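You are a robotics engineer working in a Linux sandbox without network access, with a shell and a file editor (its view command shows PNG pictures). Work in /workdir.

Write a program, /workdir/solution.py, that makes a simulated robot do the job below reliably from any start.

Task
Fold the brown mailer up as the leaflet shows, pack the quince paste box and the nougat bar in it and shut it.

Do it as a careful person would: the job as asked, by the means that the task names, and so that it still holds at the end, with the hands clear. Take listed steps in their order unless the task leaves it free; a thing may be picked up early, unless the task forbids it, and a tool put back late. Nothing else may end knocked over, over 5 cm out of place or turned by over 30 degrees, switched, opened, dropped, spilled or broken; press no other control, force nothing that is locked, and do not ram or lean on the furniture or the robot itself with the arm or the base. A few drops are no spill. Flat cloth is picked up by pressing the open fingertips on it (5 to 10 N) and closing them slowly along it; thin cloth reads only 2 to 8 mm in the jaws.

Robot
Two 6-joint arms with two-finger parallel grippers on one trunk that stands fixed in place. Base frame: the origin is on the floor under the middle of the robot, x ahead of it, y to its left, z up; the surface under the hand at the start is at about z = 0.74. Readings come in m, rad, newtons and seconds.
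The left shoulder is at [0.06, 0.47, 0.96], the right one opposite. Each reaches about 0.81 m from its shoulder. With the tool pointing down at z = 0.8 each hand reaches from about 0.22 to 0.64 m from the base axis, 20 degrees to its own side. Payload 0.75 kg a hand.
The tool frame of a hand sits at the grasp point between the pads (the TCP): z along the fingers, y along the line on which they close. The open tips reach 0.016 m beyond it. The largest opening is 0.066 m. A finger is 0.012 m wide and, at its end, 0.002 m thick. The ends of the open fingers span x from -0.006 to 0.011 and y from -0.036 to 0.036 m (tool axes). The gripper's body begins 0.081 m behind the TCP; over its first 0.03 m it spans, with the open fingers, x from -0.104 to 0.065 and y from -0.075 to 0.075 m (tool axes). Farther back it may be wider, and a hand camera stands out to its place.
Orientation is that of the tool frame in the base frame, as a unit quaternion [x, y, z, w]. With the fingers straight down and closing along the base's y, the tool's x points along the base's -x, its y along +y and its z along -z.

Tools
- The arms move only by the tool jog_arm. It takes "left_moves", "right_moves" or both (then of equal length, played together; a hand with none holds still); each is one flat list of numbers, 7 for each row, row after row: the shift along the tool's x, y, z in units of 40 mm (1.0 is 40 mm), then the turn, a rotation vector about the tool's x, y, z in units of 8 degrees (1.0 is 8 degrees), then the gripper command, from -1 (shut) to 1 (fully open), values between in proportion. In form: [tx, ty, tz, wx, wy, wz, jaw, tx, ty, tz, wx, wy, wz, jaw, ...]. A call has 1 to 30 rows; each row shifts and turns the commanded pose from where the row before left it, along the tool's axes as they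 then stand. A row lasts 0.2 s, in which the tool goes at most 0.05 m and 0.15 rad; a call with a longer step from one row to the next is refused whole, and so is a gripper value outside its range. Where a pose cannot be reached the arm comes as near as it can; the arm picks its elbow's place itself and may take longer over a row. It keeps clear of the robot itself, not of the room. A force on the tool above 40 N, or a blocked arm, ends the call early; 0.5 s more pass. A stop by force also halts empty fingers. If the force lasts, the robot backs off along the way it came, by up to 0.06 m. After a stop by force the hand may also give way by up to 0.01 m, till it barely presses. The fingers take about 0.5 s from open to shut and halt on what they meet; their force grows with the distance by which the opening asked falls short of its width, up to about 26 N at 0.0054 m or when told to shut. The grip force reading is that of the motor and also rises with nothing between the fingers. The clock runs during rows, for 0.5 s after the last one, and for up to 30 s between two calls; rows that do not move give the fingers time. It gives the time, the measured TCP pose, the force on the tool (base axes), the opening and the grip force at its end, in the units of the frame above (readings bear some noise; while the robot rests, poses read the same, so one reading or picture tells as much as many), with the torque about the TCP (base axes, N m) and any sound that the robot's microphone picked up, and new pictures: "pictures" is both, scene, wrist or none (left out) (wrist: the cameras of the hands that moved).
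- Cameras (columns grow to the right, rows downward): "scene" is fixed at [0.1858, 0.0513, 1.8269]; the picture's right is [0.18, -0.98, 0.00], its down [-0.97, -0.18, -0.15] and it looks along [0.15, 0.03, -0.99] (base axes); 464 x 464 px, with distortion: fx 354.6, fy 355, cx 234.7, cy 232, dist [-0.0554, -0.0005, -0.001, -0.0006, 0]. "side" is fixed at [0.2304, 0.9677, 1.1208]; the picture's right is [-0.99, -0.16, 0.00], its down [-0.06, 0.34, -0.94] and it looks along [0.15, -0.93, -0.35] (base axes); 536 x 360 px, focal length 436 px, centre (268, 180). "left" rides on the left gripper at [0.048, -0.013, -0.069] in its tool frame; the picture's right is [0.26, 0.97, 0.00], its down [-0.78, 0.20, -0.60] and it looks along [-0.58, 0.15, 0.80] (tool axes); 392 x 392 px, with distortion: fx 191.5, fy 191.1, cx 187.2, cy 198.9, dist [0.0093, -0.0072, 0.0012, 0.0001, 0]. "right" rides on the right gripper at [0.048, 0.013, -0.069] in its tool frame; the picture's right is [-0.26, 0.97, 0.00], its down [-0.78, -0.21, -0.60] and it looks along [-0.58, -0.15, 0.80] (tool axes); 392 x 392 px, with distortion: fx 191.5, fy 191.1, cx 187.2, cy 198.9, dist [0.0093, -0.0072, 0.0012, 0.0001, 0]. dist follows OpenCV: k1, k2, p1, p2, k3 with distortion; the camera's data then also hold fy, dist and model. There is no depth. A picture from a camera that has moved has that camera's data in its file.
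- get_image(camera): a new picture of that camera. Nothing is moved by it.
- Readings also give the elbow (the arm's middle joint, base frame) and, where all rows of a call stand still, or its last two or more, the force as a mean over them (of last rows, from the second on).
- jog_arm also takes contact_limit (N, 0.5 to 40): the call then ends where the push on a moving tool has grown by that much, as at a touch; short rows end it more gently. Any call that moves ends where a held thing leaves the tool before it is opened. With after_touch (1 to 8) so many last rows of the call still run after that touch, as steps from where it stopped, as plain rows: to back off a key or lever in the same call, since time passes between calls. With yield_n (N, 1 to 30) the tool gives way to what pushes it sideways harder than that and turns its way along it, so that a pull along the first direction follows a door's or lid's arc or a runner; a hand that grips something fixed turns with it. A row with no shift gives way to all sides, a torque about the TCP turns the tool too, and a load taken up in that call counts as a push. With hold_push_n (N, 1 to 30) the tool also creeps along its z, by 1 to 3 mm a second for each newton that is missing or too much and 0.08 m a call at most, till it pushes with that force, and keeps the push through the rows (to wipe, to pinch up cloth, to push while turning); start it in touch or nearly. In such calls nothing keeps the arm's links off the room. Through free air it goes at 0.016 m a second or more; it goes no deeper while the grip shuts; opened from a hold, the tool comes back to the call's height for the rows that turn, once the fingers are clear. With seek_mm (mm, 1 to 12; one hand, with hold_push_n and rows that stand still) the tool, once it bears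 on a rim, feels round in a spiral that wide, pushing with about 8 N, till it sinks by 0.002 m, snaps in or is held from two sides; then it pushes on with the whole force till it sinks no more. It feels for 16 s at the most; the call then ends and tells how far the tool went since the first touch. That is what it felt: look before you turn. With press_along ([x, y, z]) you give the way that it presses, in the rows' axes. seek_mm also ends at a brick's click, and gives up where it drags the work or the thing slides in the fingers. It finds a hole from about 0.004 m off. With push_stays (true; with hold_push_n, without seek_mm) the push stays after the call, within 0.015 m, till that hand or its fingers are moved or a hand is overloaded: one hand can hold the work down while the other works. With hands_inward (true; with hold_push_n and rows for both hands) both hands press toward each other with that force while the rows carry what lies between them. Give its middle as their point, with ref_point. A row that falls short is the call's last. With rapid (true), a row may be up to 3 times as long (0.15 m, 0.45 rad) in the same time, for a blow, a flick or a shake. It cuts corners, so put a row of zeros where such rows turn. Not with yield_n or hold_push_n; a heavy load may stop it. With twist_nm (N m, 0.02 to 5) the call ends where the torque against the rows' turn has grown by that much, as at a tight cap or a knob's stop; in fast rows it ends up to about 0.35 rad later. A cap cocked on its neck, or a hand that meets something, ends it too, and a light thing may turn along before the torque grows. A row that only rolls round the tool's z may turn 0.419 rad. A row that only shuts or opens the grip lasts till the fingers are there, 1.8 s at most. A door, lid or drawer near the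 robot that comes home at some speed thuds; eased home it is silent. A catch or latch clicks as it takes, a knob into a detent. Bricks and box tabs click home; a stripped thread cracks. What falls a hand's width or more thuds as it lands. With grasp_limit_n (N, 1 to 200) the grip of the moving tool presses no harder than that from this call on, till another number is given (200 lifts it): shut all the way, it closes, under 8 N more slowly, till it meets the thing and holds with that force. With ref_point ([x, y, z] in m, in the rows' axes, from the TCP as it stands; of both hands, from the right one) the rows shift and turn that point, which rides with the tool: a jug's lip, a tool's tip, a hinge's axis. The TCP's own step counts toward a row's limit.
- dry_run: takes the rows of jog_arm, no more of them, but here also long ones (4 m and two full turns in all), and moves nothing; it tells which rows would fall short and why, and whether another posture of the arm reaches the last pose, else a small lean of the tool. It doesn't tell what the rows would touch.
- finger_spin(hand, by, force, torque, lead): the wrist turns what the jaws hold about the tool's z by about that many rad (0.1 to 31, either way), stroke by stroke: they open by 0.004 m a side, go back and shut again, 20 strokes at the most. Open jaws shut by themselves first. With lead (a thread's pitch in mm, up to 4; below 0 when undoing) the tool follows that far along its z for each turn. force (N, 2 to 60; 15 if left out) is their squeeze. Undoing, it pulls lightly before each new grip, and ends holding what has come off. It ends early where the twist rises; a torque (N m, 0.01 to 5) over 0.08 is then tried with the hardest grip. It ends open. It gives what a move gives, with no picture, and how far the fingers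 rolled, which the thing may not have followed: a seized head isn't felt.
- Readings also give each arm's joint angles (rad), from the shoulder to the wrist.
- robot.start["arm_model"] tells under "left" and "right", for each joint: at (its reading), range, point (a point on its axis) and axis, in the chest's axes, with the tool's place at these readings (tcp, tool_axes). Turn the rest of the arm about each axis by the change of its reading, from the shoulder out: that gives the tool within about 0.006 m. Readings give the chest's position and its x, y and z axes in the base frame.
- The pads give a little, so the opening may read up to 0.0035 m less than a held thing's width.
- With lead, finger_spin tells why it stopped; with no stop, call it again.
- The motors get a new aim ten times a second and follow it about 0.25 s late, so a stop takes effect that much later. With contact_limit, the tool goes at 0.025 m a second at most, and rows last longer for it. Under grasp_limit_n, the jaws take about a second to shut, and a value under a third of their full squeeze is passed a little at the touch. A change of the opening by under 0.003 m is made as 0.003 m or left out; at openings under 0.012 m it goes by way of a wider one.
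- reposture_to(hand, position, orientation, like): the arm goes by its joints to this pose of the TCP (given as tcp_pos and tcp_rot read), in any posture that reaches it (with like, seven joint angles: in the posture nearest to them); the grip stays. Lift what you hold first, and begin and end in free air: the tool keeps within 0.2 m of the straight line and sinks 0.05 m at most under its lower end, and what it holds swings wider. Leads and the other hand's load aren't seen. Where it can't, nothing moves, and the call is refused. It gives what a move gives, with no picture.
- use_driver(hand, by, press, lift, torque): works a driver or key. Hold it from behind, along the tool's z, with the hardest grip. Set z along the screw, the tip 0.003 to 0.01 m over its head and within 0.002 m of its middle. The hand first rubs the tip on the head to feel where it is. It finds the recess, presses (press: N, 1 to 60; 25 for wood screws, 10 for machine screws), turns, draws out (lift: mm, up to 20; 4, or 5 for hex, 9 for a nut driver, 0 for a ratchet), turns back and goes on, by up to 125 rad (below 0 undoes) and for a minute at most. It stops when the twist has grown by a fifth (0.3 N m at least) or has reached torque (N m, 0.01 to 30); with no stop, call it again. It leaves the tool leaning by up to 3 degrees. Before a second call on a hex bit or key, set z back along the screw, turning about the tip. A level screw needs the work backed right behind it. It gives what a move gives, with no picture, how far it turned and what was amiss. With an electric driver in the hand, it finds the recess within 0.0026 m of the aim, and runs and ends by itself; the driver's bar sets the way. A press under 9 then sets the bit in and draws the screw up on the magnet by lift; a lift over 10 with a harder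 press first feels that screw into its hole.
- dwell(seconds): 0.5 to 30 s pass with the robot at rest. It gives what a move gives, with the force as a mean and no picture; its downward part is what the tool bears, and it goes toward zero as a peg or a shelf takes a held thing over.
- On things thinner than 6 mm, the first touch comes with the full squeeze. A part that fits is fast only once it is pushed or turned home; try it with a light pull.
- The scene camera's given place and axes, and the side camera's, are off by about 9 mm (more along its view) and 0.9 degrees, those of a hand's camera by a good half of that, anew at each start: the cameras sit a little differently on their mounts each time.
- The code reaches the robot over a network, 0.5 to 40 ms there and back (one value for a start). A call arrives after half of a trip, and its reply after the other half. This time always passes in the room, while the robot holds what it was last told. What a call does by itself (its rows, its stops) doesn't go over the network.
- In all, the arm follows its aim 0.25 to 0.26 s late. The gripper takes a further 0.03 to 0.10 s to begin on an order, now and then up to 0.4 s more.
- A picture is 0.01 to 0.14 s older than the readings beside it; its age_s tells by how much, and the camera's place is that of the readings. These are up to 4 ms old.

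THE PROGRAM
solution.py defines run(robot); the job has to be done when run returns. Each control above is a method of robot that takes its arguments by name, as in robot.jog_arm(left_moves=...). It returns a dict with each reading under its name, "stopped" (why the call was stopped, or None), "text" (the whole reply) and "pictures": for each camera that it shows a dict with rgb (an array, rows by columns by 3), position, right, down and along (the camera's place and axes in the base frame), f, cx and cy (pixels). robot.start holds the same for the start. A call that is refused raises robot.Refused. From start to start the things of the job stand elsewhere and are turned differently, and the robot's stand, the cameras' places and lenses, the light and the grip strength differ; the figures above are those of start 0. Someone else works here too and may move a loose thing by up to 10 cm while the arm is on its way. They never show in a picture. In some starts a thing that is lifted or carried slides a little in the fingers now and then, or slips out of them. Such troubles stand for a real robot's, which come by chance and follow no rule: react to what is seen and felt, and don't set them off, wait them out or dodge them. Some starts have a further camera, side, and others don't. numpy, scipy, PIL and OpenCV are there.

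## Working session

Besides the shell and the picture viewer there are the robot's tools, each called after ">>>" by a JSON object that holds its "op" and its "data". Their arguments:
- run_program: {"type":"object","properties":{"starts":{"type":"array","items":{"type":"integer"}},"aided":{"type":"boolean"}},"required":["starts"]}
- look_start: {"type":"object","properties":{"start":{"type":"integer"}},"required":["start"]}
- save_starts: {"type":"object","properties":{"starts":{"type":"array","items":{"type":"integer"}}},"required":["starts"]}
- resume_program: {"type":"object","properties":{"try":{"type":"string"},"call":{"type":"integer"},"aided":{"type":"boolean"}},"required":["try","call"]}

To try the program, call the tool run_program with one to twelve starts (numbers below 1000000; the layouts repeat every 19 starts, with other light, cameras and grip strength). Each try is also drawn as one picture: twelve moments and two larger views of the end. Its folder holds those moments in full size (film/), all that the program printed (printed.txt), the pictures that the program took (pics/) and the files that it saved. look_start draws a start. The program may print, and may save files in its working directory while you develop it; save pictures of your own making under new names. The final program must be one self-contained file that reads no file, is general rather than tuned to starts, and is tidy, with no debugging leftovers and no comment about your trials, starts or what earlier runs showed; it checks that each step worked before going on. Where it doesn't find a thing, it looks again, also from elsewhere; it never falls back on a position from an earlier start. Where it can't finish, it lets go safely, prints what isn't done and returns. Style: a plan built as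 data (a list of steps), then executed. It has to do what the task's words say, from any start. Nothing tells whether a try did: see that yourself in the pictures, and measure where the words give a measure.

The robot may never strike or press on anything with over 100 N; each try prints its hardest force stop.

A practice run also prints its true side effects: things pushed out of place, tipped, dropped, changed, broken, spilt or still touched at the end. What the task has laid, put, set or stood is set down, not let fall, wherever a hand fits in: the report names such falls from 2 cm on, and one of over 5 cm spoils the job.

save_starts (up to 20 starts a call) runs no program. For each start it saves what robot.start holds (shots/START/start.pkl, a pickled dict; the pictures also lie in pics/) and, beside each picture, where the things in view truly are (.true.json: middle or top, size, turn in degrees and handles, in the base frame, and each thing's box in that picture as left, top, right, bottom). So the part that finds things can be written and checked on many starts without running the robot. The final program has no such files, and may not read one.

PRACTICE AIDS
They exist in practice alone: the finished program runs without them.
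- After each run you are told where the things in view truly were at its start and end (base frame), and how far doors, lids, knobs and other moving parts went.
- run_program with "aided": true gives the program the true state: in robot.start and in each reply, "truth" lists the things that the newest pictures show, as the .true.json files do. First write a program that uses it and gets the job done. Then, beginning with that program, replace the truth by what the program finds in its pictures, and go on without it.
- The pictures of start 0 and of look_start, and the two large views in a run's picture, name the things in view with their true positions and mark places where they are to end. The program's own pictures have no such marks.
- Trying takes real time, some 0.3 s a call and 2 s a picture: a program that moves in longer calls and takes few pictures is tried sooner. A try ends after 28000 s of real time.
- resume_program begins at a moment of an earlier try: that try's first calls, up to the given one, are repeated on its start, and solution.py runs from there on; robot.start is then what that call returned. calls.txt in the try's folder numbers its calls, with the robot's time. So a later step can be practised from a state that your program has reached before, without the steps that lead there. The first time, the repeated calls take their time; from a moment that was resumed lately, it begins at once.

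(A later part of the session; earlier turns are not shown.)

```bash
cd /workdir; cat kin.py lib.py ctl.py mv.py
```

```text
import numpy as np
from scipy.spatial.transform import Rotation as Rot
SG={'left':1,'right':-1}
LIM=np.array([[-3.054,3.054],[-1.815,1.2217],[0.035,3.1067],[-3.054,3.054],[-1.8326,2.199],[-3.054,3.054]])
def _r(ax,a):
    c,s=np.cos(a),np.sin(a)
    return np.array({'x':[[1,0,0],[0,c,-s],[0,s,c]],'y':[[c,0,s],[0,1,0],[-s,0,c]],'z':[[c,-s,0],[s,c,0],[0,0,1]]}[ax])
def q6(q): q=list(q); return np.array(q[:2]+q[3:]) if len(q)==7 else np.array(q)
def chain(h,q):
    """joint points, axes, tcp, R"""
    m=-SG[h]; S=np.array([0.06,0.47*SG[h],0.96])
    R1=_r('z',m*q[0]);R2=R1@_r('y',q[1]);E=S+R2@[0.05955,0,0.3]
    R3=R2@_r('y',q[2]);W=E+R3@[0,0,0.3];R4=R3@_r('z',m*q[3]);R5=R4@_r('y',q[4]);R6=R5@_r('z',m*q[5])
    pts=np.array([S,S,E,E,W,W]);ax=np.array([m*R1[:,2],R1[:,1],R1[:,1],m*R3[:,2],R4[:,1],m*R5[:,2]])
    return pts,ax,W+R6[:,2]*0.1997,R6
def fk(h,q): return chain(h,q)[2:]
def ik(h,p,R,flip=False):
    m=-SG[h]; S=np.array([0.06,0.47*SG[h],0.96]); W=np.array(p)-R[:,2]*0.1997-S
    q1=np.arctan2(W[1],W[0]);r=np.hypot(W[0],W[1]);d=np.linalg.norm(W);a=np.hypot(0.05955,0.3);b=0.3
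    if d>=a+b: return None
    al=np.arccos((a*a+d*d-b*b)/(2*a*d));be=np.arccos((b*b+d*d-a*a)/(2*b*d));t=np.arctan2(r,W[2])
    q2=t-al-np.arctan2(0.05955,0.3);q3=t+be-q2
    Q=(_r('z',q1)@_r('y',q2+q3)).T@R
    s=-1 if flip else 1
    q5=s*np.arccos(np.clip(Q[2,2],-1,1));q4=np.arctan2(s*Q[1,2],s*Q[0,2]);q6_=np.arctan2(s*Q[2,1],-s*Q[2,0])
    return np.array([m*q1,q2,q3,m*q4,q5,m*q6_])
def margin(q): return -9 if q is None else min((q-LIM[:,0]).min(),(LIM[:,1]-q).min())
if __name__=='__main__':
    import pickle
    np.set_printoptions(precision=3,suppress=True,linewidth=160)
    for tag,r,c in pickle.load(open('runs/003_start0/log.pkl','rb'))[10:30:3]:
        for h in SG:
            q=q6(r[h+'_joint angles']);p,R=fk(h,q);Rm=Rot.from_quat(r[h+'_tcp_rot']).as_matrix()
            print(h,(p-r[h+'_tcp_pos'])*1000,np.degrees(Rot.from_matrix(R.T@Rm).magnitude()),ik(h,r[h+'_tcp_pos'],Rm)-q)
import numpy as np, json, pickle
from scipy.spatial.transform import Rotation as Rot
np.set_printoptions(precision=3,suppress=True,linewidth=160)
D=np.diag([-1.,1,-1])
def rx(a): return Rot.from_euler('x',a,degrees=True).as_matrix()
def ry(a): return Rot.from_euler('y',a,degrees=True).as_matrix()
def rz(a): return Rot.from_euler('z',a,degrees=True).as_matrix()
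def lean(az,tilt,roll=0):
    """tool leaning by tilt so that the fingers point toward azimuth az; roll about the vertical first"""
    a=np.radians(az); ax=np.array([np.sin(a),-np.cos(a),0])
    return Rot.from_rotvec(ax*np.radians(tilt)).as_matrix()@rz(roll)@D
TIP=0.016
def tip(p,R): return np.array(p,float)-R[:,2]*TIP
class Rig:
    def __init__(s,robot,log=True):
        s.robot=robot; s.r=robot.start; s.log=[]; s.verbose=log
        s.cmd={h:s.meas(h) for h in('left','right')}
        s.jaw={h:(1. if s.r[h+'_grip_width']>0.06 else -1.) for h in('left','right')}
    def meas(s,h): return np.array(s.r[h+'_tcp_pos']),Rot.from_quat(s.r[h+'_tcp_rot']).as_matrix()
    def rows(s,h,wps,v,w):
        p0,R0=s.cmd[h];jaw=s.jaw[h];out=[]
        for wp in wps:
            p1=np.array(wp[0],float);R1=wp[1]; jaw=wp[2] if len(wp)>2 and wp[2] is not None else jaw
            dr=Rot.from_matrix(R0.T@R1).as_rotvec()
            n=int(max(1,np.ceil(np.linalg.norm(p1-p0)/v-1e-6),np.ceil(np.linalg.norm(dr)/w-1e-6)))
            R=R0
            for i in range(n):
                out.append([float(x) for x in list(R.T@(p1-p0)/n/0.04)+list(dr/n/np.radians(8))+[jaw]])
                R=R@Rot.from_rotvec(dr/n).as_matrix()
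            p0,R0=p1,R1
        return out,(p0,R0),jaw
    def move(s,left=None,right=None,v=0.04,w=0.13,pic='none',tag='',**kw):
        rows={}
        for h,wps in(('left',left),('right',right)):
            if wps: rows[h],s.cmd[h],s.jaw[h]=s.rows(h,wps,v,w)
        n=max(map(len,rows.values()))
        for h in rows: rows[h]+=[[0.]*6+[s.jaw[h]]]*(n-len(rows[h]))
        for i in range(0,n,30):
            s.r=s.robot.jog_arm(**{h+'_moves':sum(rows[h][i:i+30],[]) for h in rows},pictures=pic if i+30>=n else 'none',**kw)
            if s.r['stopped']: break
        s.note(tag,list(rows))
        if s.r["stopped"] or "out of reach" in s.r["text"]:
            for h in rows: s.cmd[h]=s.meas(h)
        return s.r
    def sync(s,h,p,R):
        s.r=s.robot.reposture_to(hand=h,position=[float(x) for x in p],orientation=[float(x) for x in Rot.from_matrix(R).as_quat()])
        s.cmd[h]=(np.array(p,float),R); s.note('sync',[h])
    def note(s,tag,hands):
        s.log.append((tag,s.r,{h:s.cmd[h] for h in s.cmd}))
        if not s.verbose: return
        t=f"{s.r['clock']:.1f} {tag}"
        for h in hands:
            p,R=s.meas(h)
            t+=f" {h[0].upper()} tip{np.round((p+R[:,2]*TIP)*1000,1)} e{np.round((p-s.cmd[h][0])*1000,1)} F{s.r[h+'_contact_force']} w{s.r[h+'_grip_width']*1000:.1f}"
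        if s.r['stopped']: t+=' STOP '+str(s.r['stopped'])[:100]
        ex=[l for l in s.r['text'].split('\n') if 'sound' in l or 'short' in l or 'hear' in l]
        print(t,*ex)
        if 'truth' in s.r and s.verbose>1: print('     ',s.angles())
    def angles(s):
        o=''
        for t in s.r['truth']:
            n=t['name']
            if n=='brown mailer': o=f"M{t['centre']} y{t['yaw']} t{t['tilt']} "+o
            elif 'now' in t and abs(t['now'])>0.5: o+=' '+''.join(w[0] for w in n.split()[2:]).upper()+f"={t['now']:.0f}"
        return o
    def mailer(s):
        t=[t for t in s.r['truth'] if t['name']=='brown mailer'][0]
        return np.array(t['centre'][:2]+[0.74]),rz(t['yaw']+90)
    def save(s): pickle.dump(s.log,open('log.pkl','wb'))
import numpy as np, pickle, kin
from scipy.spatial.transform import Rotation as Rot
from lib import rx,ry,rz,lean,D
TIP=np.array([0.0035,0,0.0137])
SAG=np.radians([0,-.181,-.116,-.5,-.3,0]);DRAG=np.radians([.17,.45,.52,.22,.285,.22]);DRAGG=np.radians([0,.103,0,0,0,0])
def gravity(pts,ax,R):
    S,E,W=pts[0],pts[2],pts[4];out=np.zeros(6)
    for m,p,k in((7.84,(S+E)/2,2),(7.84,(E+W)/2,4),(8.82,W+R[:,2]*.09-R[:,0]*.01,6)): out[:k]-=m*np.cross(ax[:k],p-pts[:k])[:,2]
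    return out
K=np.array([185,280,240,100,120,60.])
class Arm:
    def __init__(s,h,r,x):
        s.h=h;s.x=x;s.read(r);s.qc=s.q.copy();s.qd=s.q.copy();s.dir=np.zeros(6);s.jaw=1. if s.width>0.06 else -1.;s.goal=s.true()
        s.cmd=kin.fk(h,s.q);s.push=np.zeros(3)
    def read(s,r):
        s.q=kin.ik(s.h,r[s.h+'_tcp_pos'],Rot.from_quat(r[s.h+'_tcp_rot']).as_matrix(),r[s.h+'_joint angles'][5]<0)
        if s.q is None: s.q=kin.q6(r[s.h+'_joint angles'])
        s.width=r[s.h+'_grip_width'];s.F=np.array(r[s.h+'_contact_force'])
    def base(s): return np.array([.06,.47*kin.SG[s.h],.8]),Rot.from_rotvec(s.x[15:18]).as_matrix()
    def true(s,q=None):
        t,R=kin.fk(s.h,(s.q if q is None else q)+s.x[6:12]);S,B=s.base();R=B@R
        return S+B@(t-S)+s.x[12:15]+R@TIP,R
    def solve(s,p,R):
        S,B=s.base();q=kin.ik(s.h,S+B.T@(p-R@TIP-s.x[12:15]-S),B.T@R)
        if q is None or kin.margin(q-s.x[6:12])<0.01: raise ValueError(f'{s.h} cannot reach {p} {q}')
        return q-s.x[6:12]
    def rows(s,wps,v,w,ff=1):
        out=[];p0,R0=s.goal
        for wp in wps:
            p1,R1=wp[:2];jaw=wp[2] if len(wp)>2 and wp[2] is not None else s.jaw
            F1=wp[3] if len(wp)>3 else np.zeros(3)
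            dr=Rot.from_matrix(R0.T@R1).as_rotvec()
            n=int(max(1,np.ceil(np.linalg.norm(p1-p0)/v-1e-6),np.ceil(np.linalg.norm(dr)/w-1e-6)))
            for i in range(1,n+1):
                q=s.solve(p0+(p1-p0)*i/n,R0@Rot.from_rotvec(dr*i/n).as_matrix())
                s.dir=np.clip(s.dir+(q-s.qd)/np.radians(0.1),-1,1);s.qd=q
                pts,ax,t,R=kin.chain(s.h,q);tau=np.cross(ax,t+R@TIP-pts)@(s.push+(F1-s.push)*i/n)
                gr=gravity(pts,ax,R);out+=s.step(q+SAG*gr+ff*s.dir*(DRAG+DRAGG*abs(gr))+tau/K,jaw)
            p0,R0=p1,R1;s.jaw=jaw;s.push=F1
        s.goal=(p0,R0);return out
    def step(s,qc,jaw):
        p,R=kin.fk(s.h,qc);p0,R0=s.cmd;dr=Rot.from_matrix(R0.T@R).as_rotvec();out=[]
        n=int(max(1,np.ceil(np.linalg.norm(p-p0)/0.049),np.ceil(np.linalg.norm(dr)/0.148)))
        for i in range(n):
            out.append([float(x) for x in [*(R0.T@(p-p0)/n/0.04),*(dr/n/np.radians(8)),jaw]]);R0=R0@Rot.from_rotvec(dr/n).as_matrix()
        s.cmd=(p,R);s.qc=qc;return out
class Ctl:
    def __init__(s,robot,cal,c,M):
        s.robot=robot;s.r=robot.start;s.c,s.M=np.array(c),M;s.log=[]
        s.arm={h:Arm(h,s.r,cal[h]) for h in kin.SG};s.out=open('out.txt','w')
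    def W(s,wp): return (s.c+s.M@np.array(wp[0],float)/1000,s.M@wp[1],*wp[2:3],*[s.M@np.array(f,float) for f in wp[3:]])
    def at(s,h): p,R=s.arm[h].true();return (p-s.c)@s.M*1000,s.M.T@R
    def goal(s,h): p,R=s.arm[h].goal;return (p-s.c)@s.M*1000,s.M.T@R
    def sync(s,h,p=None,R=None):
        a=s.arm[h];a.goal=s.W((p,R)) if p is not None else a.true();q=a.solve(*a.goal);a.qd=q;a.qc=q;a.cmd=kin.fk(h,q)
        s.r=s.robot.reposture_to(hand=h,position=[float(x) for x in a.cmd[0]],orientation=[float(x) for x in Rot.from_matrix(a.cmd[1]).as_quat()],like=[float(x) for x in [*q[:2],0,*q[2:]]])
        s.note('sync',[h])
    def move(s,left=None,right=None,v=30,w=0.13,pic='none',tag='',ff=1,**kw):
        rows={h:s.arm[h].rows([s.W(x) for x in wps],v/1000,w,ff) for h,wps in(('left',left),('right',right)) if wps}
        n=max(map(len,rows.values()))
        for h in rows: rows[h]+=[[0.]*6+[s.arm[h].jaw]]*(n-len(rows[h]))
        for i in range(0,n,30):
            s.r=s.robot.jog_arm(**{h+'_moves':sum(rows[h][i:i+30],[]) for h in rows},pictures=pic if i+30>=n else 'none',**kw)
            bad=s.r['stopped'] or 'out of reach' in s.r['text']
            if bad: break
        s.note(tag,list(rows))
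        if bad:
            for h in rows: a=s.arm[h];a.goal=a.true();a.qd=a.qc=a.q.copy();a.cmd=kin.fk(h,a.q)
        return s.r
    def look(s,cam='scene',tag=''):
        r=s.robot.get_image(camera=cam);s.log.append((tag or cam,r,None));s.say(' ',tag,s.angles(r));return r
    def say(s,*a): print(*a,file=s.out,flush=True)
    def note(s,tag,hands):
        for a in s.arm.values(): a.read(s.r)
        s.log.append((tag,s.r,{h:dict(a.__dict__) for h,a in s.arm.items()}))
        t=f"{s.r['clock']:.0f} {tag}"
        for h in hands:
            p=s.at(h)[0];t+=f" {h[0].upper()}{np.round(p,0).astype(int).tolist()} e{np.round(p-s.goal(h)[0],1).tolist()} F{np.round(s.arm[h].F).astype(int).tolist()}"
        if s.r['stopped']: t+=' STOP '+str(s.r['stopped'])[:100]
        ex=[l for l in s.r['text'].split('\n') if 'sound' in l or 'short' in l or 'hear' in l]
        s.say(t,*ex,'|',s.angles(s.r))
    def angles(s,r):
        o=[];m=''
        for t in r.get('truth',[]):
            n=t['name']
            if n=='brown mailer':
                d=np.round((np.array(t['centre'])-s.c)*1000-[0,0,1]).astype(int);m=f"M{d.tolist()} y{t['yaw']+90:.0f} t{t['tilt']}"
                if abs(d).max()==0 and t['yaw']==-90 and t['tilt']==0: m='M0'
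            elif 'now' in t and abs(t['now'])>0.9: o.append(''.join(w[0] for w in n.split()[2:]).upper()+f"={t['now']:.0f}")
        return m+' '+' '.join(sorted(o))
    def save(s): pickle.dump(s.log,open('log.pkl','wb'))
    def resume(s,run):
        L=pickle.load(open(f'/workdir/runs/{run}/log.pkl','rb'))
        e=[x for x in L if x[2] and x[1]['clock']<=s.r['clock']+0.051][-1]
        for h in s.arm: s.arm[h].__dict__.update(e[2][h])
        s.note('resumed after '+e[0],list(s.arm))
def fin(p,R,side,jaw=1,F=(0,0,0)): return (np.array(p,float)-R[:,1]*side*16.5*(jaw+1),R,jaw,F)
def start(robot,go,run=None):
    g=Ctl(robot,pickle.load(open('/workdir/cal7.pkl','rb')),[0.348,0.02,0.74],np.eye(3))
    if run: g.resume(run)
    try: go(g)
    finally: g.save()
from ctl import *
from geo import on,frame,mirror,check,draw
def toolR(z,y):
    z=np.array(z,float);z/=np.linalg.norm(z);y=np.array(y,float);y-=z*(y@z);y/=np.linalg.norm(y);return np.c_[np.cross(y,z),y,z]
def locate(g):
    r=g.robot.get_image(camera='scene')
    t=[t for t in r['truth'] if t['name']=='brown mailer'][0]
    g.c=np.array(t['centre'][:2]+[.74]);g.M=rz(t['yaw']+90);g.say('located',g.c,t['yaw']+90)
def hold(g,h,p,R,jaw,N=18):
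    p=np.array(p,float)
    g.move(**{h:[(p+[0,0,80],R,jaw),(p+[0,0,12],R,jaw)]})
    g.move(**{h:[(p+[0,0,2],R,jaw),(p+[0,0,2],R,jaw,[0,0,-N/2]),(p+[0,0,2],R,jaw,[0,0,-N])]},v=5,tag='hold')
def rad(u,a): a=np.radians(a);return np.array([u[0]*np.cos(a),u[1]*np.cos(a),np.sin(a)])
def pad(u,lam,cam=1):
    """tool with the closing axis along the outward direction u, fingers leaning inward; side = which finger is the outer one"""
    return toolR(-rad(u,90-lam),np.array([*u,0.])*cam)
def pry(g,sg,hinge,u,r,lam=12,N=8,top=38,cam=1,v=6):
    h='left' if sg>0 else 'right';mv=lambda wps,**k:g.move(**{h:[mirror(w,sg) for w in wps]},**k)
    A=pad(u,lam,cam);f=lambda p,F=(0,0,0):fin(p,A,cam,1,F);o=np.array([*hinge,0.]);U=rad(u,0);Z=np.array([0,0,1.]);e=o+U*r
    mv([f(e+U*10+Z*90),f(e+U*10+Z*14)])
    mv([f(e+U*7+Z*5),f(e+U*7+Z*.5,-2*Z),f(e+Z*.5,-2*Z),f(e-U*.5,-N/2*U-2*Z),f(e-U*.5,-N*U-2*Z)],v=4,tag='in',pic='wrist')
    mv([f(e-U*.5,-N*U-Z*k) for k in(10,20,20,20,20,20,10,2)],tag='press')
    n=int(np.ceil(np.radians(top)*r/v))
    mv([f(o+rad(u,a)*(r-.5),-rad(u,a)*N+rad(u,a+90)*1.5) for a in np.linspace(0,top,n+1)[1:]],v=50,tag='lift')
    mv([f(o+rad(u,top)*(r+8)),f(e+U*15+Z*(r*np.sin(np.radians(top))+15))],v=15,tag='off',pic='wrist')
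```

```bash
cd /workdir; cat geo.py; cat solution.py
```

```text
import numpy as np, cv2, kin
from scipy.spatial.transform import Rotation as Rot
from scipy.spatial import ConvexHull
from lib import rx,ry,rz,lean,D
MID=1.5
def rect(x0,x1,y0,y1): return [(x0,y0),(x1,y0),(x1,y1),(x0,y1)]
EAR=[(59,90),(116,90),(114.5,115),(101,140.3),(63,140.3),(59,136)]
# name: parent, hinge point, axis, outline
P={'floor':(None,None,None,rect(-56.5,56.5,-93.1,93.1)),
 'front':('floor',(-56.5,0),(0,1),rect(-117.8,-56.5,-90,90)),
 'back':('floor',(56.5,0),(0,-1),rect(56.5,119.8,-90,90)),
 'lid':('back',(119.8,0),(0,-1),rect(119.8,229,-82,82)),
 'tuck':('lid',(229,0),(0,-1),[(229,-76),(268,-76),(277,-72),(282,-66),(284,-59),(284,59),(282,66),(277,72),(268,76),(229,76)])}
for s,n in((1,'L'),(-1,'R')):
    m=lambda o,a=1:[(x*a,y*s) for x,y in o][::int(a*s)]
    P['fear'+n]=('front',(0,90*s),(s,0),m(EAR,-1));P['bear'+n]=('back',(0,90*s),(s,0),m(EAR))
    P['wing'+n]=('lid',(0,82*s),(s,0),m([(122,82),(221,82),(203,134.4),(167,134.4),(152.2,124.7),(137.3,112.7),(128.5,102.6),(123.4,92)]))
    P['outer'+n]=('floor',(0,93.1*s),(s,0),m(rect(-57.3,57.3,93.1,156.1)))
    P['top'+n]=('outer'+n,(0,156.1*s),(s,0),m(rect(-54,54,156.1,163)))
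    P['inner'+n]=('top'+n,(0,163*s),(s,0),m([(-53.4,163),(53.4,163),(50.6,221.6),(-50.6,221.6)]))
def frame(name,A):
    """(origin, rotation) taking flat coordinates of a panel to the mailer frame"""
    par,h,ax,_=P[name]
    if par is None: return np.zeros(3),np.eye(3)
    o,R=frame(par,A);Q=Rot.from_rotvec(np.array([*ax,0.])*np.radians(A.get(name,0))).as_matrix();h=np.array([*h,MID])
    return o+R@(h-Q@h),R@Q
def on(name,A,p,R=None):
    o,Q=frame(name,A);p=o+Q@np.array(p,float)
    return p if R is None else (p,Q@R)
def slab(name,A):
    o,R=frame(name,A);return np.array([(x,y,z) for z in(0,3) for x,y in P[name][3]])@R.T+o
def cub(x0,x1,y0,y1,z0,z1): return np.array([(x,y,z) for x in(x0,x1) for y in(y0,y1) for z in(z0,z1)],float)
def hand(w,sg):
    H={}
    for s in(1,-1):
        H['f+' if s>0 else 'f-']=np.array([(x-3.5,s*(w/2+y),-z) for z,xs,t in((0,(-2,9),2),(62,(-36,26),25),(88,(-30,26),28)) for x in xs for y in(0,t)],float)
    H['rail']=cub(-30,24,-76,76,-118,-88);H['cam']=cub(20,62,-13*sg-14,-13*sg+14,-105,-78);H['dummy']=cub(-114,-50,-31,31,-160,-103);H['body']=cub(-50,30,-38,38,-250,-118)
    return H
def dist(A,B):
    """signed distance of two convex point sets (approx. for overlap)"""
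    M=(A[:,None]-B[None]).reshape(-1,3);lo=np.maximum(M.min(0),-M.max(0)).max()
    if lo>40: return lo
    return ConvexHull(M,qhull_options='QJ').equations[:,3].max()
MY=np.diag([1.,-1,1])
def mirror(wp,sg):
    if sg>0: return wp
    return (np.array(wp[0],float)*[1,-1,1],MY@wp[1]@MY,*wp[2:3],*[np.array(f,float)*[1,-1,1] for f in wp[3:]])
def solid(wp,sg):
    w=33*((wp[2] if len(wp)>2 and wp[2] is not None else -1)+1);return {k:v@wp[1].T+wp[0] for k,v in hand(w,sg).items()}
def joints(h,wp,c,M=np.eye(3)):
    R=M@wp[1];return kin.ik(h,np.array([*c[:2],.74])+M@np.array(wp[0],float)/1000-R@[.0035,0,.0137],R)
def check(A,left=None,right=None,c=(.37,0),lim=8):
    W={k:slab(k,A) for k in P};W['deck']=cub(-400,180-c[0]*1000,-700,700,33,94);W['table']=cub(-160,600,-700,700,-30,0)
    out=[];Hs={}
    for h,wp,sg in(('left',left,1),('right',right,-1)):
        if wp is None: continue
        Hs[h]=solid(wp,sg);q=joints(h,wp,c)
        out.append(f"{h[0].upper()}:"+('UNREACH' if q is None else f"m{np.degrees(kin.margin(q)):.0f} q3={np.degrees(q[2]):.0f} q456={np.round(np.degrees(q[3:])).astype(int).tolist()}"))
        for k,v in Hs[h].items():
            for n,b in W.items():
                d=dist(v,b)
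                if d<lim: out.append(f"{k}/{n}={d:.0f}")
    if len(Hs)==2:
        d=min((dist(a,b),k,n) for k,a in Hs['left'].items() for n,b in Hs['right'].items());out.append(f"hands {d[1]}/{d[2]}={d[0]:.0f}")
    return ' '.join(out)
def draw(A,left=None,right=None,c=(.37,0),views=((180,25),(90,0),(180,89)),s=0.9,size=400):
    S=[(slab(k,A),(110,160,200)) for k in P]
    for wp,sg,col in((left,1,(200,120,100)),(right,-1,(110,190,110))):
        if wp is not None: S+=[(v,col) for v in solid(wp,sg).values()]
    ims=[]
    for az,el in views:
        a,e=np.radians([az,el]);f=np.array([np.cos(a)*np.cos(e),np.sin(a)*np.cos(e),np.sin(e)]);r=np.array([-np.sin(a),np.cos(a),0]);u=np.cross(f,r)
        im=np.full((size,size,3),255,np.uint8);Z=np.full((size,size),-1e9);yy,xx=np.mgrid[:size,:size];ID=np.zeros((size,size),int);k=0
        for V,col in S:
            V=V-[40,0,80];Q=np.c_[V@r*s+size/2,size/2-V@u*s,V@f];hl=ConvexHull(Q,qhull_options='QJ');k+=1
            for t,eq in zip(hl.simplices,hl.equations):
                if eq[2]<1e-3: continue
                m=cv2.fillConvexPoly(np.zeros((size,size),np.uint8),np.round(Q[t,:2]).astype(np.int32),1)>0
                z=np.clip(-(eq[0]*xx+eq[1]*yy+eq[3])/eq[2],Q[t,2].min(),Q[t,2].max());m&=z>Z;Z[m]=z[m];im[m]=np.array(col)*(0.65+0.35*(eq[2]*.8-eq[1]*.5+eq[0]*.2));ID[m]=k
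        im[(ID!=np.roll(ID,1,0))|(ID!=np.roll(ID,1,1))]=0;ims.append(im)
    return np.hstack(ims)
import sys; sys.path.insert(0,'/workdir')
from mv import *
def run(robot): start(robot,go)
def go(g):
    H=lean(0,12,0)
    g.sync('right',[0,-150,150],H);g.sync('left',[80,200,150],D)
    hold(g,'right',[5,-85,0],H,1,20)
    for x,seq in((82,((125,0),(125,5),(125,10),(125,20),(125,60),(125,120))),(-82,((150,0),(150,5),(150,10),(150,30)))):
        pry(g,1,(x,90),(0,1),50.3,12,8,38)
        u=(0,1);o=np.array([x,90,1.5]);A=pad(u,30);f=lambda p,jaw=1,F=(0,0,0):fin(p,A,1,jaw,F)
        g.move(left=[f([x,155,25]),f([x,150,6])],v=15)
        g.move(left=[f([x,145,1]),f([x,133,1])],v=5,tag='under')
        tip=lambda a:o+rad(u,a)*50-rad(u,60)*9-rad(u,a+90)*1.5
        g.move(left=[f(tip(a)) for a in(20,30,40,50,60,80)],v=6,tag='up')
        g.move(left=[f(tip(80)+[0,50,-5]),([x,165,25],A,1),([x,165,25],pad(u,20),-1)],v=10,tag='free',pic='wrist')
        for top,wait in seq:
            B=lambda a:pad(u,np.interp(a,[60,100],[20,0]))
            P=lambda a:(o+rad(u,a)*40-rad(u,a+90)*np.interp(a,[20,110],[9,2]),B(a),-1)
            w=[P(a) for a in np.arange(35,top+1,5)]
            g.move(left=[(w[0][0]+[0,25,0],*w[0][1:])]+w[::2]+w[-1:],v=12,tag=f'push{top}',pic='wrist')
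            for k in range(0,wait,30): g.r=g.robot.dwell(seconds=min(wait,30))
            if wait: g.note(f'held{wait}',[])
            g.move(left=w[::-3]+[(w[0][0]+[0,25,0],*w[0][1:])],v=20,tag='free',pic='wrist')
        g.r=g.robot.dwell(seconds=30);g.note('dwell',[])
        g.move(left=[([x,190,100],D,1)])
```

View /workdir/start0/pics/000_scene.png

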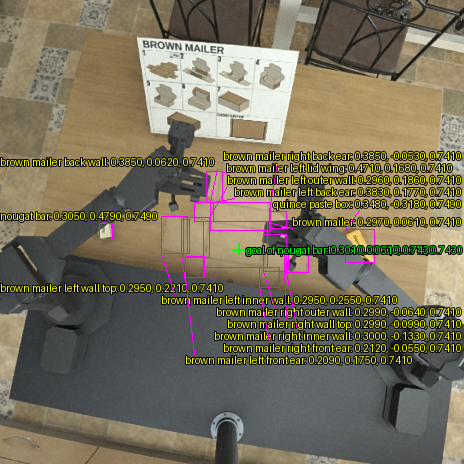

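```bash
cd /workdir; ls v | head -100; ls runs/017_start7 runs/017_start7/pics | head -60; cat runs/017_start7/out.txt | cut -c1-200 | tail -50; cat shots/7/pics/*scene.true.json 2>/dev/null | head -c 5000
```

```text
a.png
b.png
c.png
d.png
runs/017_start7:
calls.txt
film
film.png
log.pkl
out.txt
pics
printed.txt
solution.py

runs/017_start7/pics:
000_left.json
000_left.png
000_right.json
000_right.png
000_scene.json
000_scene.png
000_side.json
000_side.png
007_left.json
007_left.png
011_left.json
011_left.png
016_left.json
016_left.png
018_left.json
018_left.png
019_left.json
019_left.png
021_left.json
021_left.png
024_left.json
024_left.png
025_left.json
025_left.png
029_left.json
029_left.png
030_left.json
030_left.png
034_left.json
034_left.png
035_left.json
035_left.png
041_left.json
041_left.png
042_left.json
042_left.png
051_left.json
051_left.png
056_left.json
056_left.png
059_left.json
059_left.png
064_left.json
064_left.png
065_left.json
065_left.png
066_left.json
066_left.png
067_left.json
8  L[81, 118, 20] e[-0.8, 0.0, -0.7] F[2, -1, 3] | M0 
10 in L[83, 108, 6] e[1.0, 0.4, -0.5] F[-6, 10, 4] | M0 
12 press L[83, 108, 6] e[1.0, 0.3, -0.6] F[-6, 12, 8] | M0 
14 lift L[84, 97, 39] e[2.1, -0.3, 1.6] F[-2, 7, 1] | M0 LBE=38
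15 off L[81, 123, 53] e[-0.6, 0.1, 0.3] F[6, -4, -3] | M0 LBE=13
17  L[83, 121, 23] e[1.4, -0.1, 0.5] F[-4, 3, 2] | M0 LBE=13
18 under L[83, 105, 17] e[0.9, 0.2, -0.3] F[-5, 3, 2] | M0 LBE=13
22 up L[82, 69, 58] e[0.5, 1.9, -1.0] F[-6, 6, 1] | M0 LBE=78
25 free L[83, 164, 26] e[1.1, -0.8, 0.9] F[-4, 1, 0] | M0 LBE=37
28 push125 L[83, 69, 35] e[0.8, 0.8, -0.9] F[-5, 7, 2] | M[1, 0, 0] y0 t0 LBE=121
31 free L[83, 152, 18] e[1.5, -0.5, 0.5] F[5, -3, -4] | M[1, 0, 0] y0 t0 LBE=61
34 push125 L[83, 70, 35] e[0.8, 1.6, -0.8] F[-7, 7, 2] | M[1, 0, 0] y0 t0 LBE=120
40 held5 | M[1, 0, 0] y0 t0 LBE=121
43 free L[83, 151, 18] e[1.1, -1.6, 0.2] F[6, -4, -3] | M[1, 0, 0] y0 t0 LBE=70
46 push125 L[83, 69, 35] e[1.2, 0.2, -0.3] F[-6, 7, 1] | M[1, 0, 0] y0 t0 LBE=122
57 held10 | M[1, -1, 0] y0 t0 LBE=123
60 free L[83, 151, 18] e[0.8, -1.2, 0.0] F[5, -3, -4] | M[1, -1, 0] y0 t0 LBE=73
63 push125 L[82, 69, 34] e[0.2, -0.0, -1.0] F[-6, 7, 2] | M[1, -1, 0] y0 t0 LBE=123
83 held20 | M[0, -1, 0] y0 t0 LBE=125
86 free L[83, 150, 19] e[0.6, -2.0, 1.0] F[7, -3, -3] | M[0, -1, 0] y0 t0 LBE=74
90 push125 L[82, 68, 34] e[0.1, -0.3, -1.1] F[-7, 7, 2] | M[0, -1, 0] y0 t0 LBE=123
151 held60 | M[0, -1, 0] y0 t0 LBE=127
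153 free L[83, 150, 18] e[1.1, -1.8, -0.2] F[5, -4, -3] | M[0, -1, 0] y0 t0 LBE=75
157 push125 L[82, 68, 34] e[0.2, -0.4, -1.0] F[-6, 7, 1] | M[0, -1, 0] y0 t0 LBE=122
279 held120 | M[0, -1, 0] y0 t0 LBE=127
282 free L[82, 150, 19] e[-0.1, -2.0, 0.5] F[6, -3, -3] | M[0, -1, 0] y0 t0 LBE=76
312 dwell | M[0, -1, 0] y0 t0 LBE=76
314  L[82, 189, 100] e[0.0, -0.7, 0.1] F[-1, 1, -3] | M[0, -1, 0] y0 t0 LBE=76
316  L[-83, 117, 19] e[-1.3, -0.8, -2.1] F[1, -2, 2] | M[0, -1, 0] y0 t0 LBE=76
318 in L[-82, 107, 6] e[-0.1, -0.6, -0.9] F[-6, 16, 9] | M[0, -1, 0] y0 t0 LBE=76
320 press L[-82, 107, 6] e[-0.1, -0.6, -1.0] F[-4, 15, 8] | M[0, -1, 0] y0 t0 LBE=76
322 lift L[-82, 98, 36] e[-0.1, 0.6, -1.4] F[-3, 12, 2] | M[0, -1, 0] y0 t0 LBE=76 LFE=35
323 off L[-83, 123, 52] e[-1.4, -0.2, -1.3] F[2, -3, -3] | M[0, -1, 0] y0 t0 LFE=12
325  L[-81, 120, 21] e[0.5, -1.4, -1.5] F[-2, 4, 3] | M[0, -1, 0] y0 t0 LBE=76 LFE=12
327 under L[-79, 107, 17] e[3.2, 2.2, -0.5] F[-3, 8, 6] | M[0, -1, 0] y0 t0 LBE=76 LFE=12
330 up L[-83, 67, 57] e[-0.5, -0.0, -2.3] F[-2, 5, 2] | M[0, -1, 0] y0 t0 LFE=80
333 free L[-83, 164, 24] e[-1.2, -1.3, -0.9] F[-1, 0, -2] | M[0, -1, 0] y0 t0 LFE=38
337 push150 L[-81, 55, 23] e[0.6, -1.0, -0.5] F[-2, 6, 2] | M[0, -1, 0] y0 t0 LBE=76 LFE=147
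340 free L[-82, 151, 17] e[-0.2, -1.2, -0.8] F[4, -3, -3] | M[0, -1, 0] y0 t0 LFE=75
344 push150 L[-82, 55, 22] e[0.5, -1.1, -0.8] F[-2, 6, 3] | M[0, -1, 0] y0 t0 LBE=76 LFE=147
349 held5 | M[0, -1, 0] y0 t0 LBE=76 LFE=148
352 free L[-83, 151, 17] e[-1.1, -1.5, -0.8] F[4, -3, -4] | M[0, -1, 0] y0 t0 LFE=87
356 push150 L[-81, 55, 23] e[0.5, -1.6, -0.4] F[-2, 5, 3] | M[0, -1, 0] y0 t0 LBE=76 LFE=147
366 held10 | M[0, -1, 0] y0 t0 LBE=76 LFE=149
370 free L[-83, 150, 18] e[-1.1, -1.8, 0.4] F[2, -4, -4] | M[0, -1, 0] y0 t0 LFE=89
373 push150 L[-82, 55, 23] e[0.5, -1.1, 0.1] F[-2, 7, 2] | M[0, -1, 0] y0 t0 LBE=76 LFE=146
404 held30 | M[0, -1, 0] y0 t0 LBE=75 LFE=150
407 free L[-82, 152, 18] e[-0.3, -0.5, -0.3] F[3, -3, -4] | M[0, -1, 0] y0 t0 LFE=90
438 dwell | M[0, -1, 0] y0 t0 LFE=90
439  L[-82, 188, 100] e[-0.1, -2.2, 0.2] F[0, 0, -4] | M[0, -1, 0] y0 t0 LFE=90
{"time_s": 0.0, "things": [{"name": "brown mailer", "centre": [0.348, 0.02, 0.741], "size": [0.186, 0.113, 0.003], "yaw": -90.0, "tilt": 0, "foot_top_z": [0.74, 0.743], "box": [207, 243, 270, 286]}, {"name": "quince paste box", "centre": [0.379, -0.353, 0.749], "size": [0.11, 0.046, 0.019], "yaw": -91.0, "tilt": 0, "foot_top_z": [0.74, 0.759], "box": [343, 235, 382, 253]}, {"name": "brown mailer inside", "top": [0.352, 0.02, 0.743], "size": [0.142, 0.086], "yaw": -90.0}, {"name": "nougat bar", "centre": [0.384, 0.422, 0.749], "size": [0.125, 0.034, 0.018], "yaw": 41.0, "tilt": 0, "foot_top_z": [0.74, 0.758], "box": [103, 259, 123, 281]}, {"name": "brown mailer left inner wall", "centre": [0.348, 0.214, 0.741], "handles": [[0.348, 0.237, 0.741]], "moves": "turns", "axis": [1.0, 0.0, 0.0], "pivot": [0.348, 0.183, 0.741], "now": 0.0, "shut_open": [90.0, 0.0], "box": [163, 251, 186, 287]}, {"name": "brown mailer left wall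 top", "centre": [0.348, 0.18, 0.741], "moves": "turns", "axis": [1.0, 0.0, 0.0], "pivot": [0.348, 0.176, 0.741], "now": 0.0, "shut_open": [90.0, 0.0], "box": [184, 250, 189, 287]}, {"name": "brown mailer left back ear", "centre": [0.435, 0.135, 0.741], "handles": [[0.431, 0.154, 0.741]], "moves": "turns", "axis": [1.0, 0.0, 0.0], "pivot": [0.437, 0.11, 0.741], "now": 0.0, "shut_open": [90.0, 0.0], "box": [190, 228, 208, 248]}, {"name": "brown mailer left outer wall", "centre": [0.348, 0.145, 0.741], "moves": "turns", "axis": [1.0, 0.0, 0.0], "pivot": [0.348, 0.113, 0.741], "now": -0.0, "shut_open": [90.0, 0.0], "box": [186, 247, 210, 288]}, {"name": "brown mailer left lid wing", "centre": [0.523, 0.125, 0.741], "handles": [[0.534, 0.148, 0.741]], "moves": "turns", "axis": [1.0, 0.0, 0.0], "pivot": [0.521, 0.102, 0.741], "now": 0.0, "shut_open": [90.0, 0.0], "box": [191, 194, 210, 226]}, {"name": "brown mailer left front ear", "centre": [0.261, 0.135, 0.741], "handles": [[0.265, 0.154, 0.741]], "moves": "turns", "axis": [1.0, 0.0, 0.0], "pivot": [0.259, 0.11, 0.741], "now": -0.0, "shut_open": [90.0, 0.0], "box": [194, 287, 212, 306]}, {"name": "brown mailer back wall", "centre": [0.436, 0.02, 0.741], "moves": "turns", "axis": [0.0, -1.0, 0.0], "pivot": [0.405, 0.02, 0.741], "now": -0.0, "shut_open": [90.0, 0.0], "box": [207, 223, 269, 247]}, {"name": "brown mailer right front ear", "centre": [0.261, -0.095, 0.741], "handles": [[0.265, -0.114, 0.741]], "moves": "turns", "axis": [-1.0, 0.0, 0.0], "pivot": [0.259, -0.07, 0.741], "now": -0.0, "shut_open": [90.0, 0.0], "box": [272, 281, 290, 302]}, {"name": "brown mailer right outer wall", "centre": [0.348, -0.105, 0.741], "moves": "turns", "axis": [-1.0, 0.0, 0.0], "pivot": [0.348, -0.073, 0.741], "now": -0.0, "shut_open": [90.0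, 0.0], "box": [270, 241, 287, 282]}, {"name": "brown mailer lid", "centre": [0.522, 0.02, 0.741], "moves": "turns", "axis": [0.0, -1.0, 0.0], "pivot": [0.468, 0.02, 0.741], "now": -0.0, "shut_open": [90.0, 0.0], "box": [207, 189, 264, 227]}, {"name": "brown mailer right wall top", "centre": [0.348, -0.14, 0.741], "moves": "turns", "axis": [-1.0, 0.0, 0.0], "pivot": [0.348, -0.136, 0.741], "now": 0.0, "shut_open": [90.0, 0.0]}, {"name": "brown mailer front wall", "centre": [0.26, 0.02, 0.741], "moves": "turns", "axis": [0.0, 1.0, 0.0], "pivot": [0.292, 0.02, 0.741], "now": 0.0, "shut_open": [90.0, 0.0], "box": [211, 282, 274, 307]}]}
```

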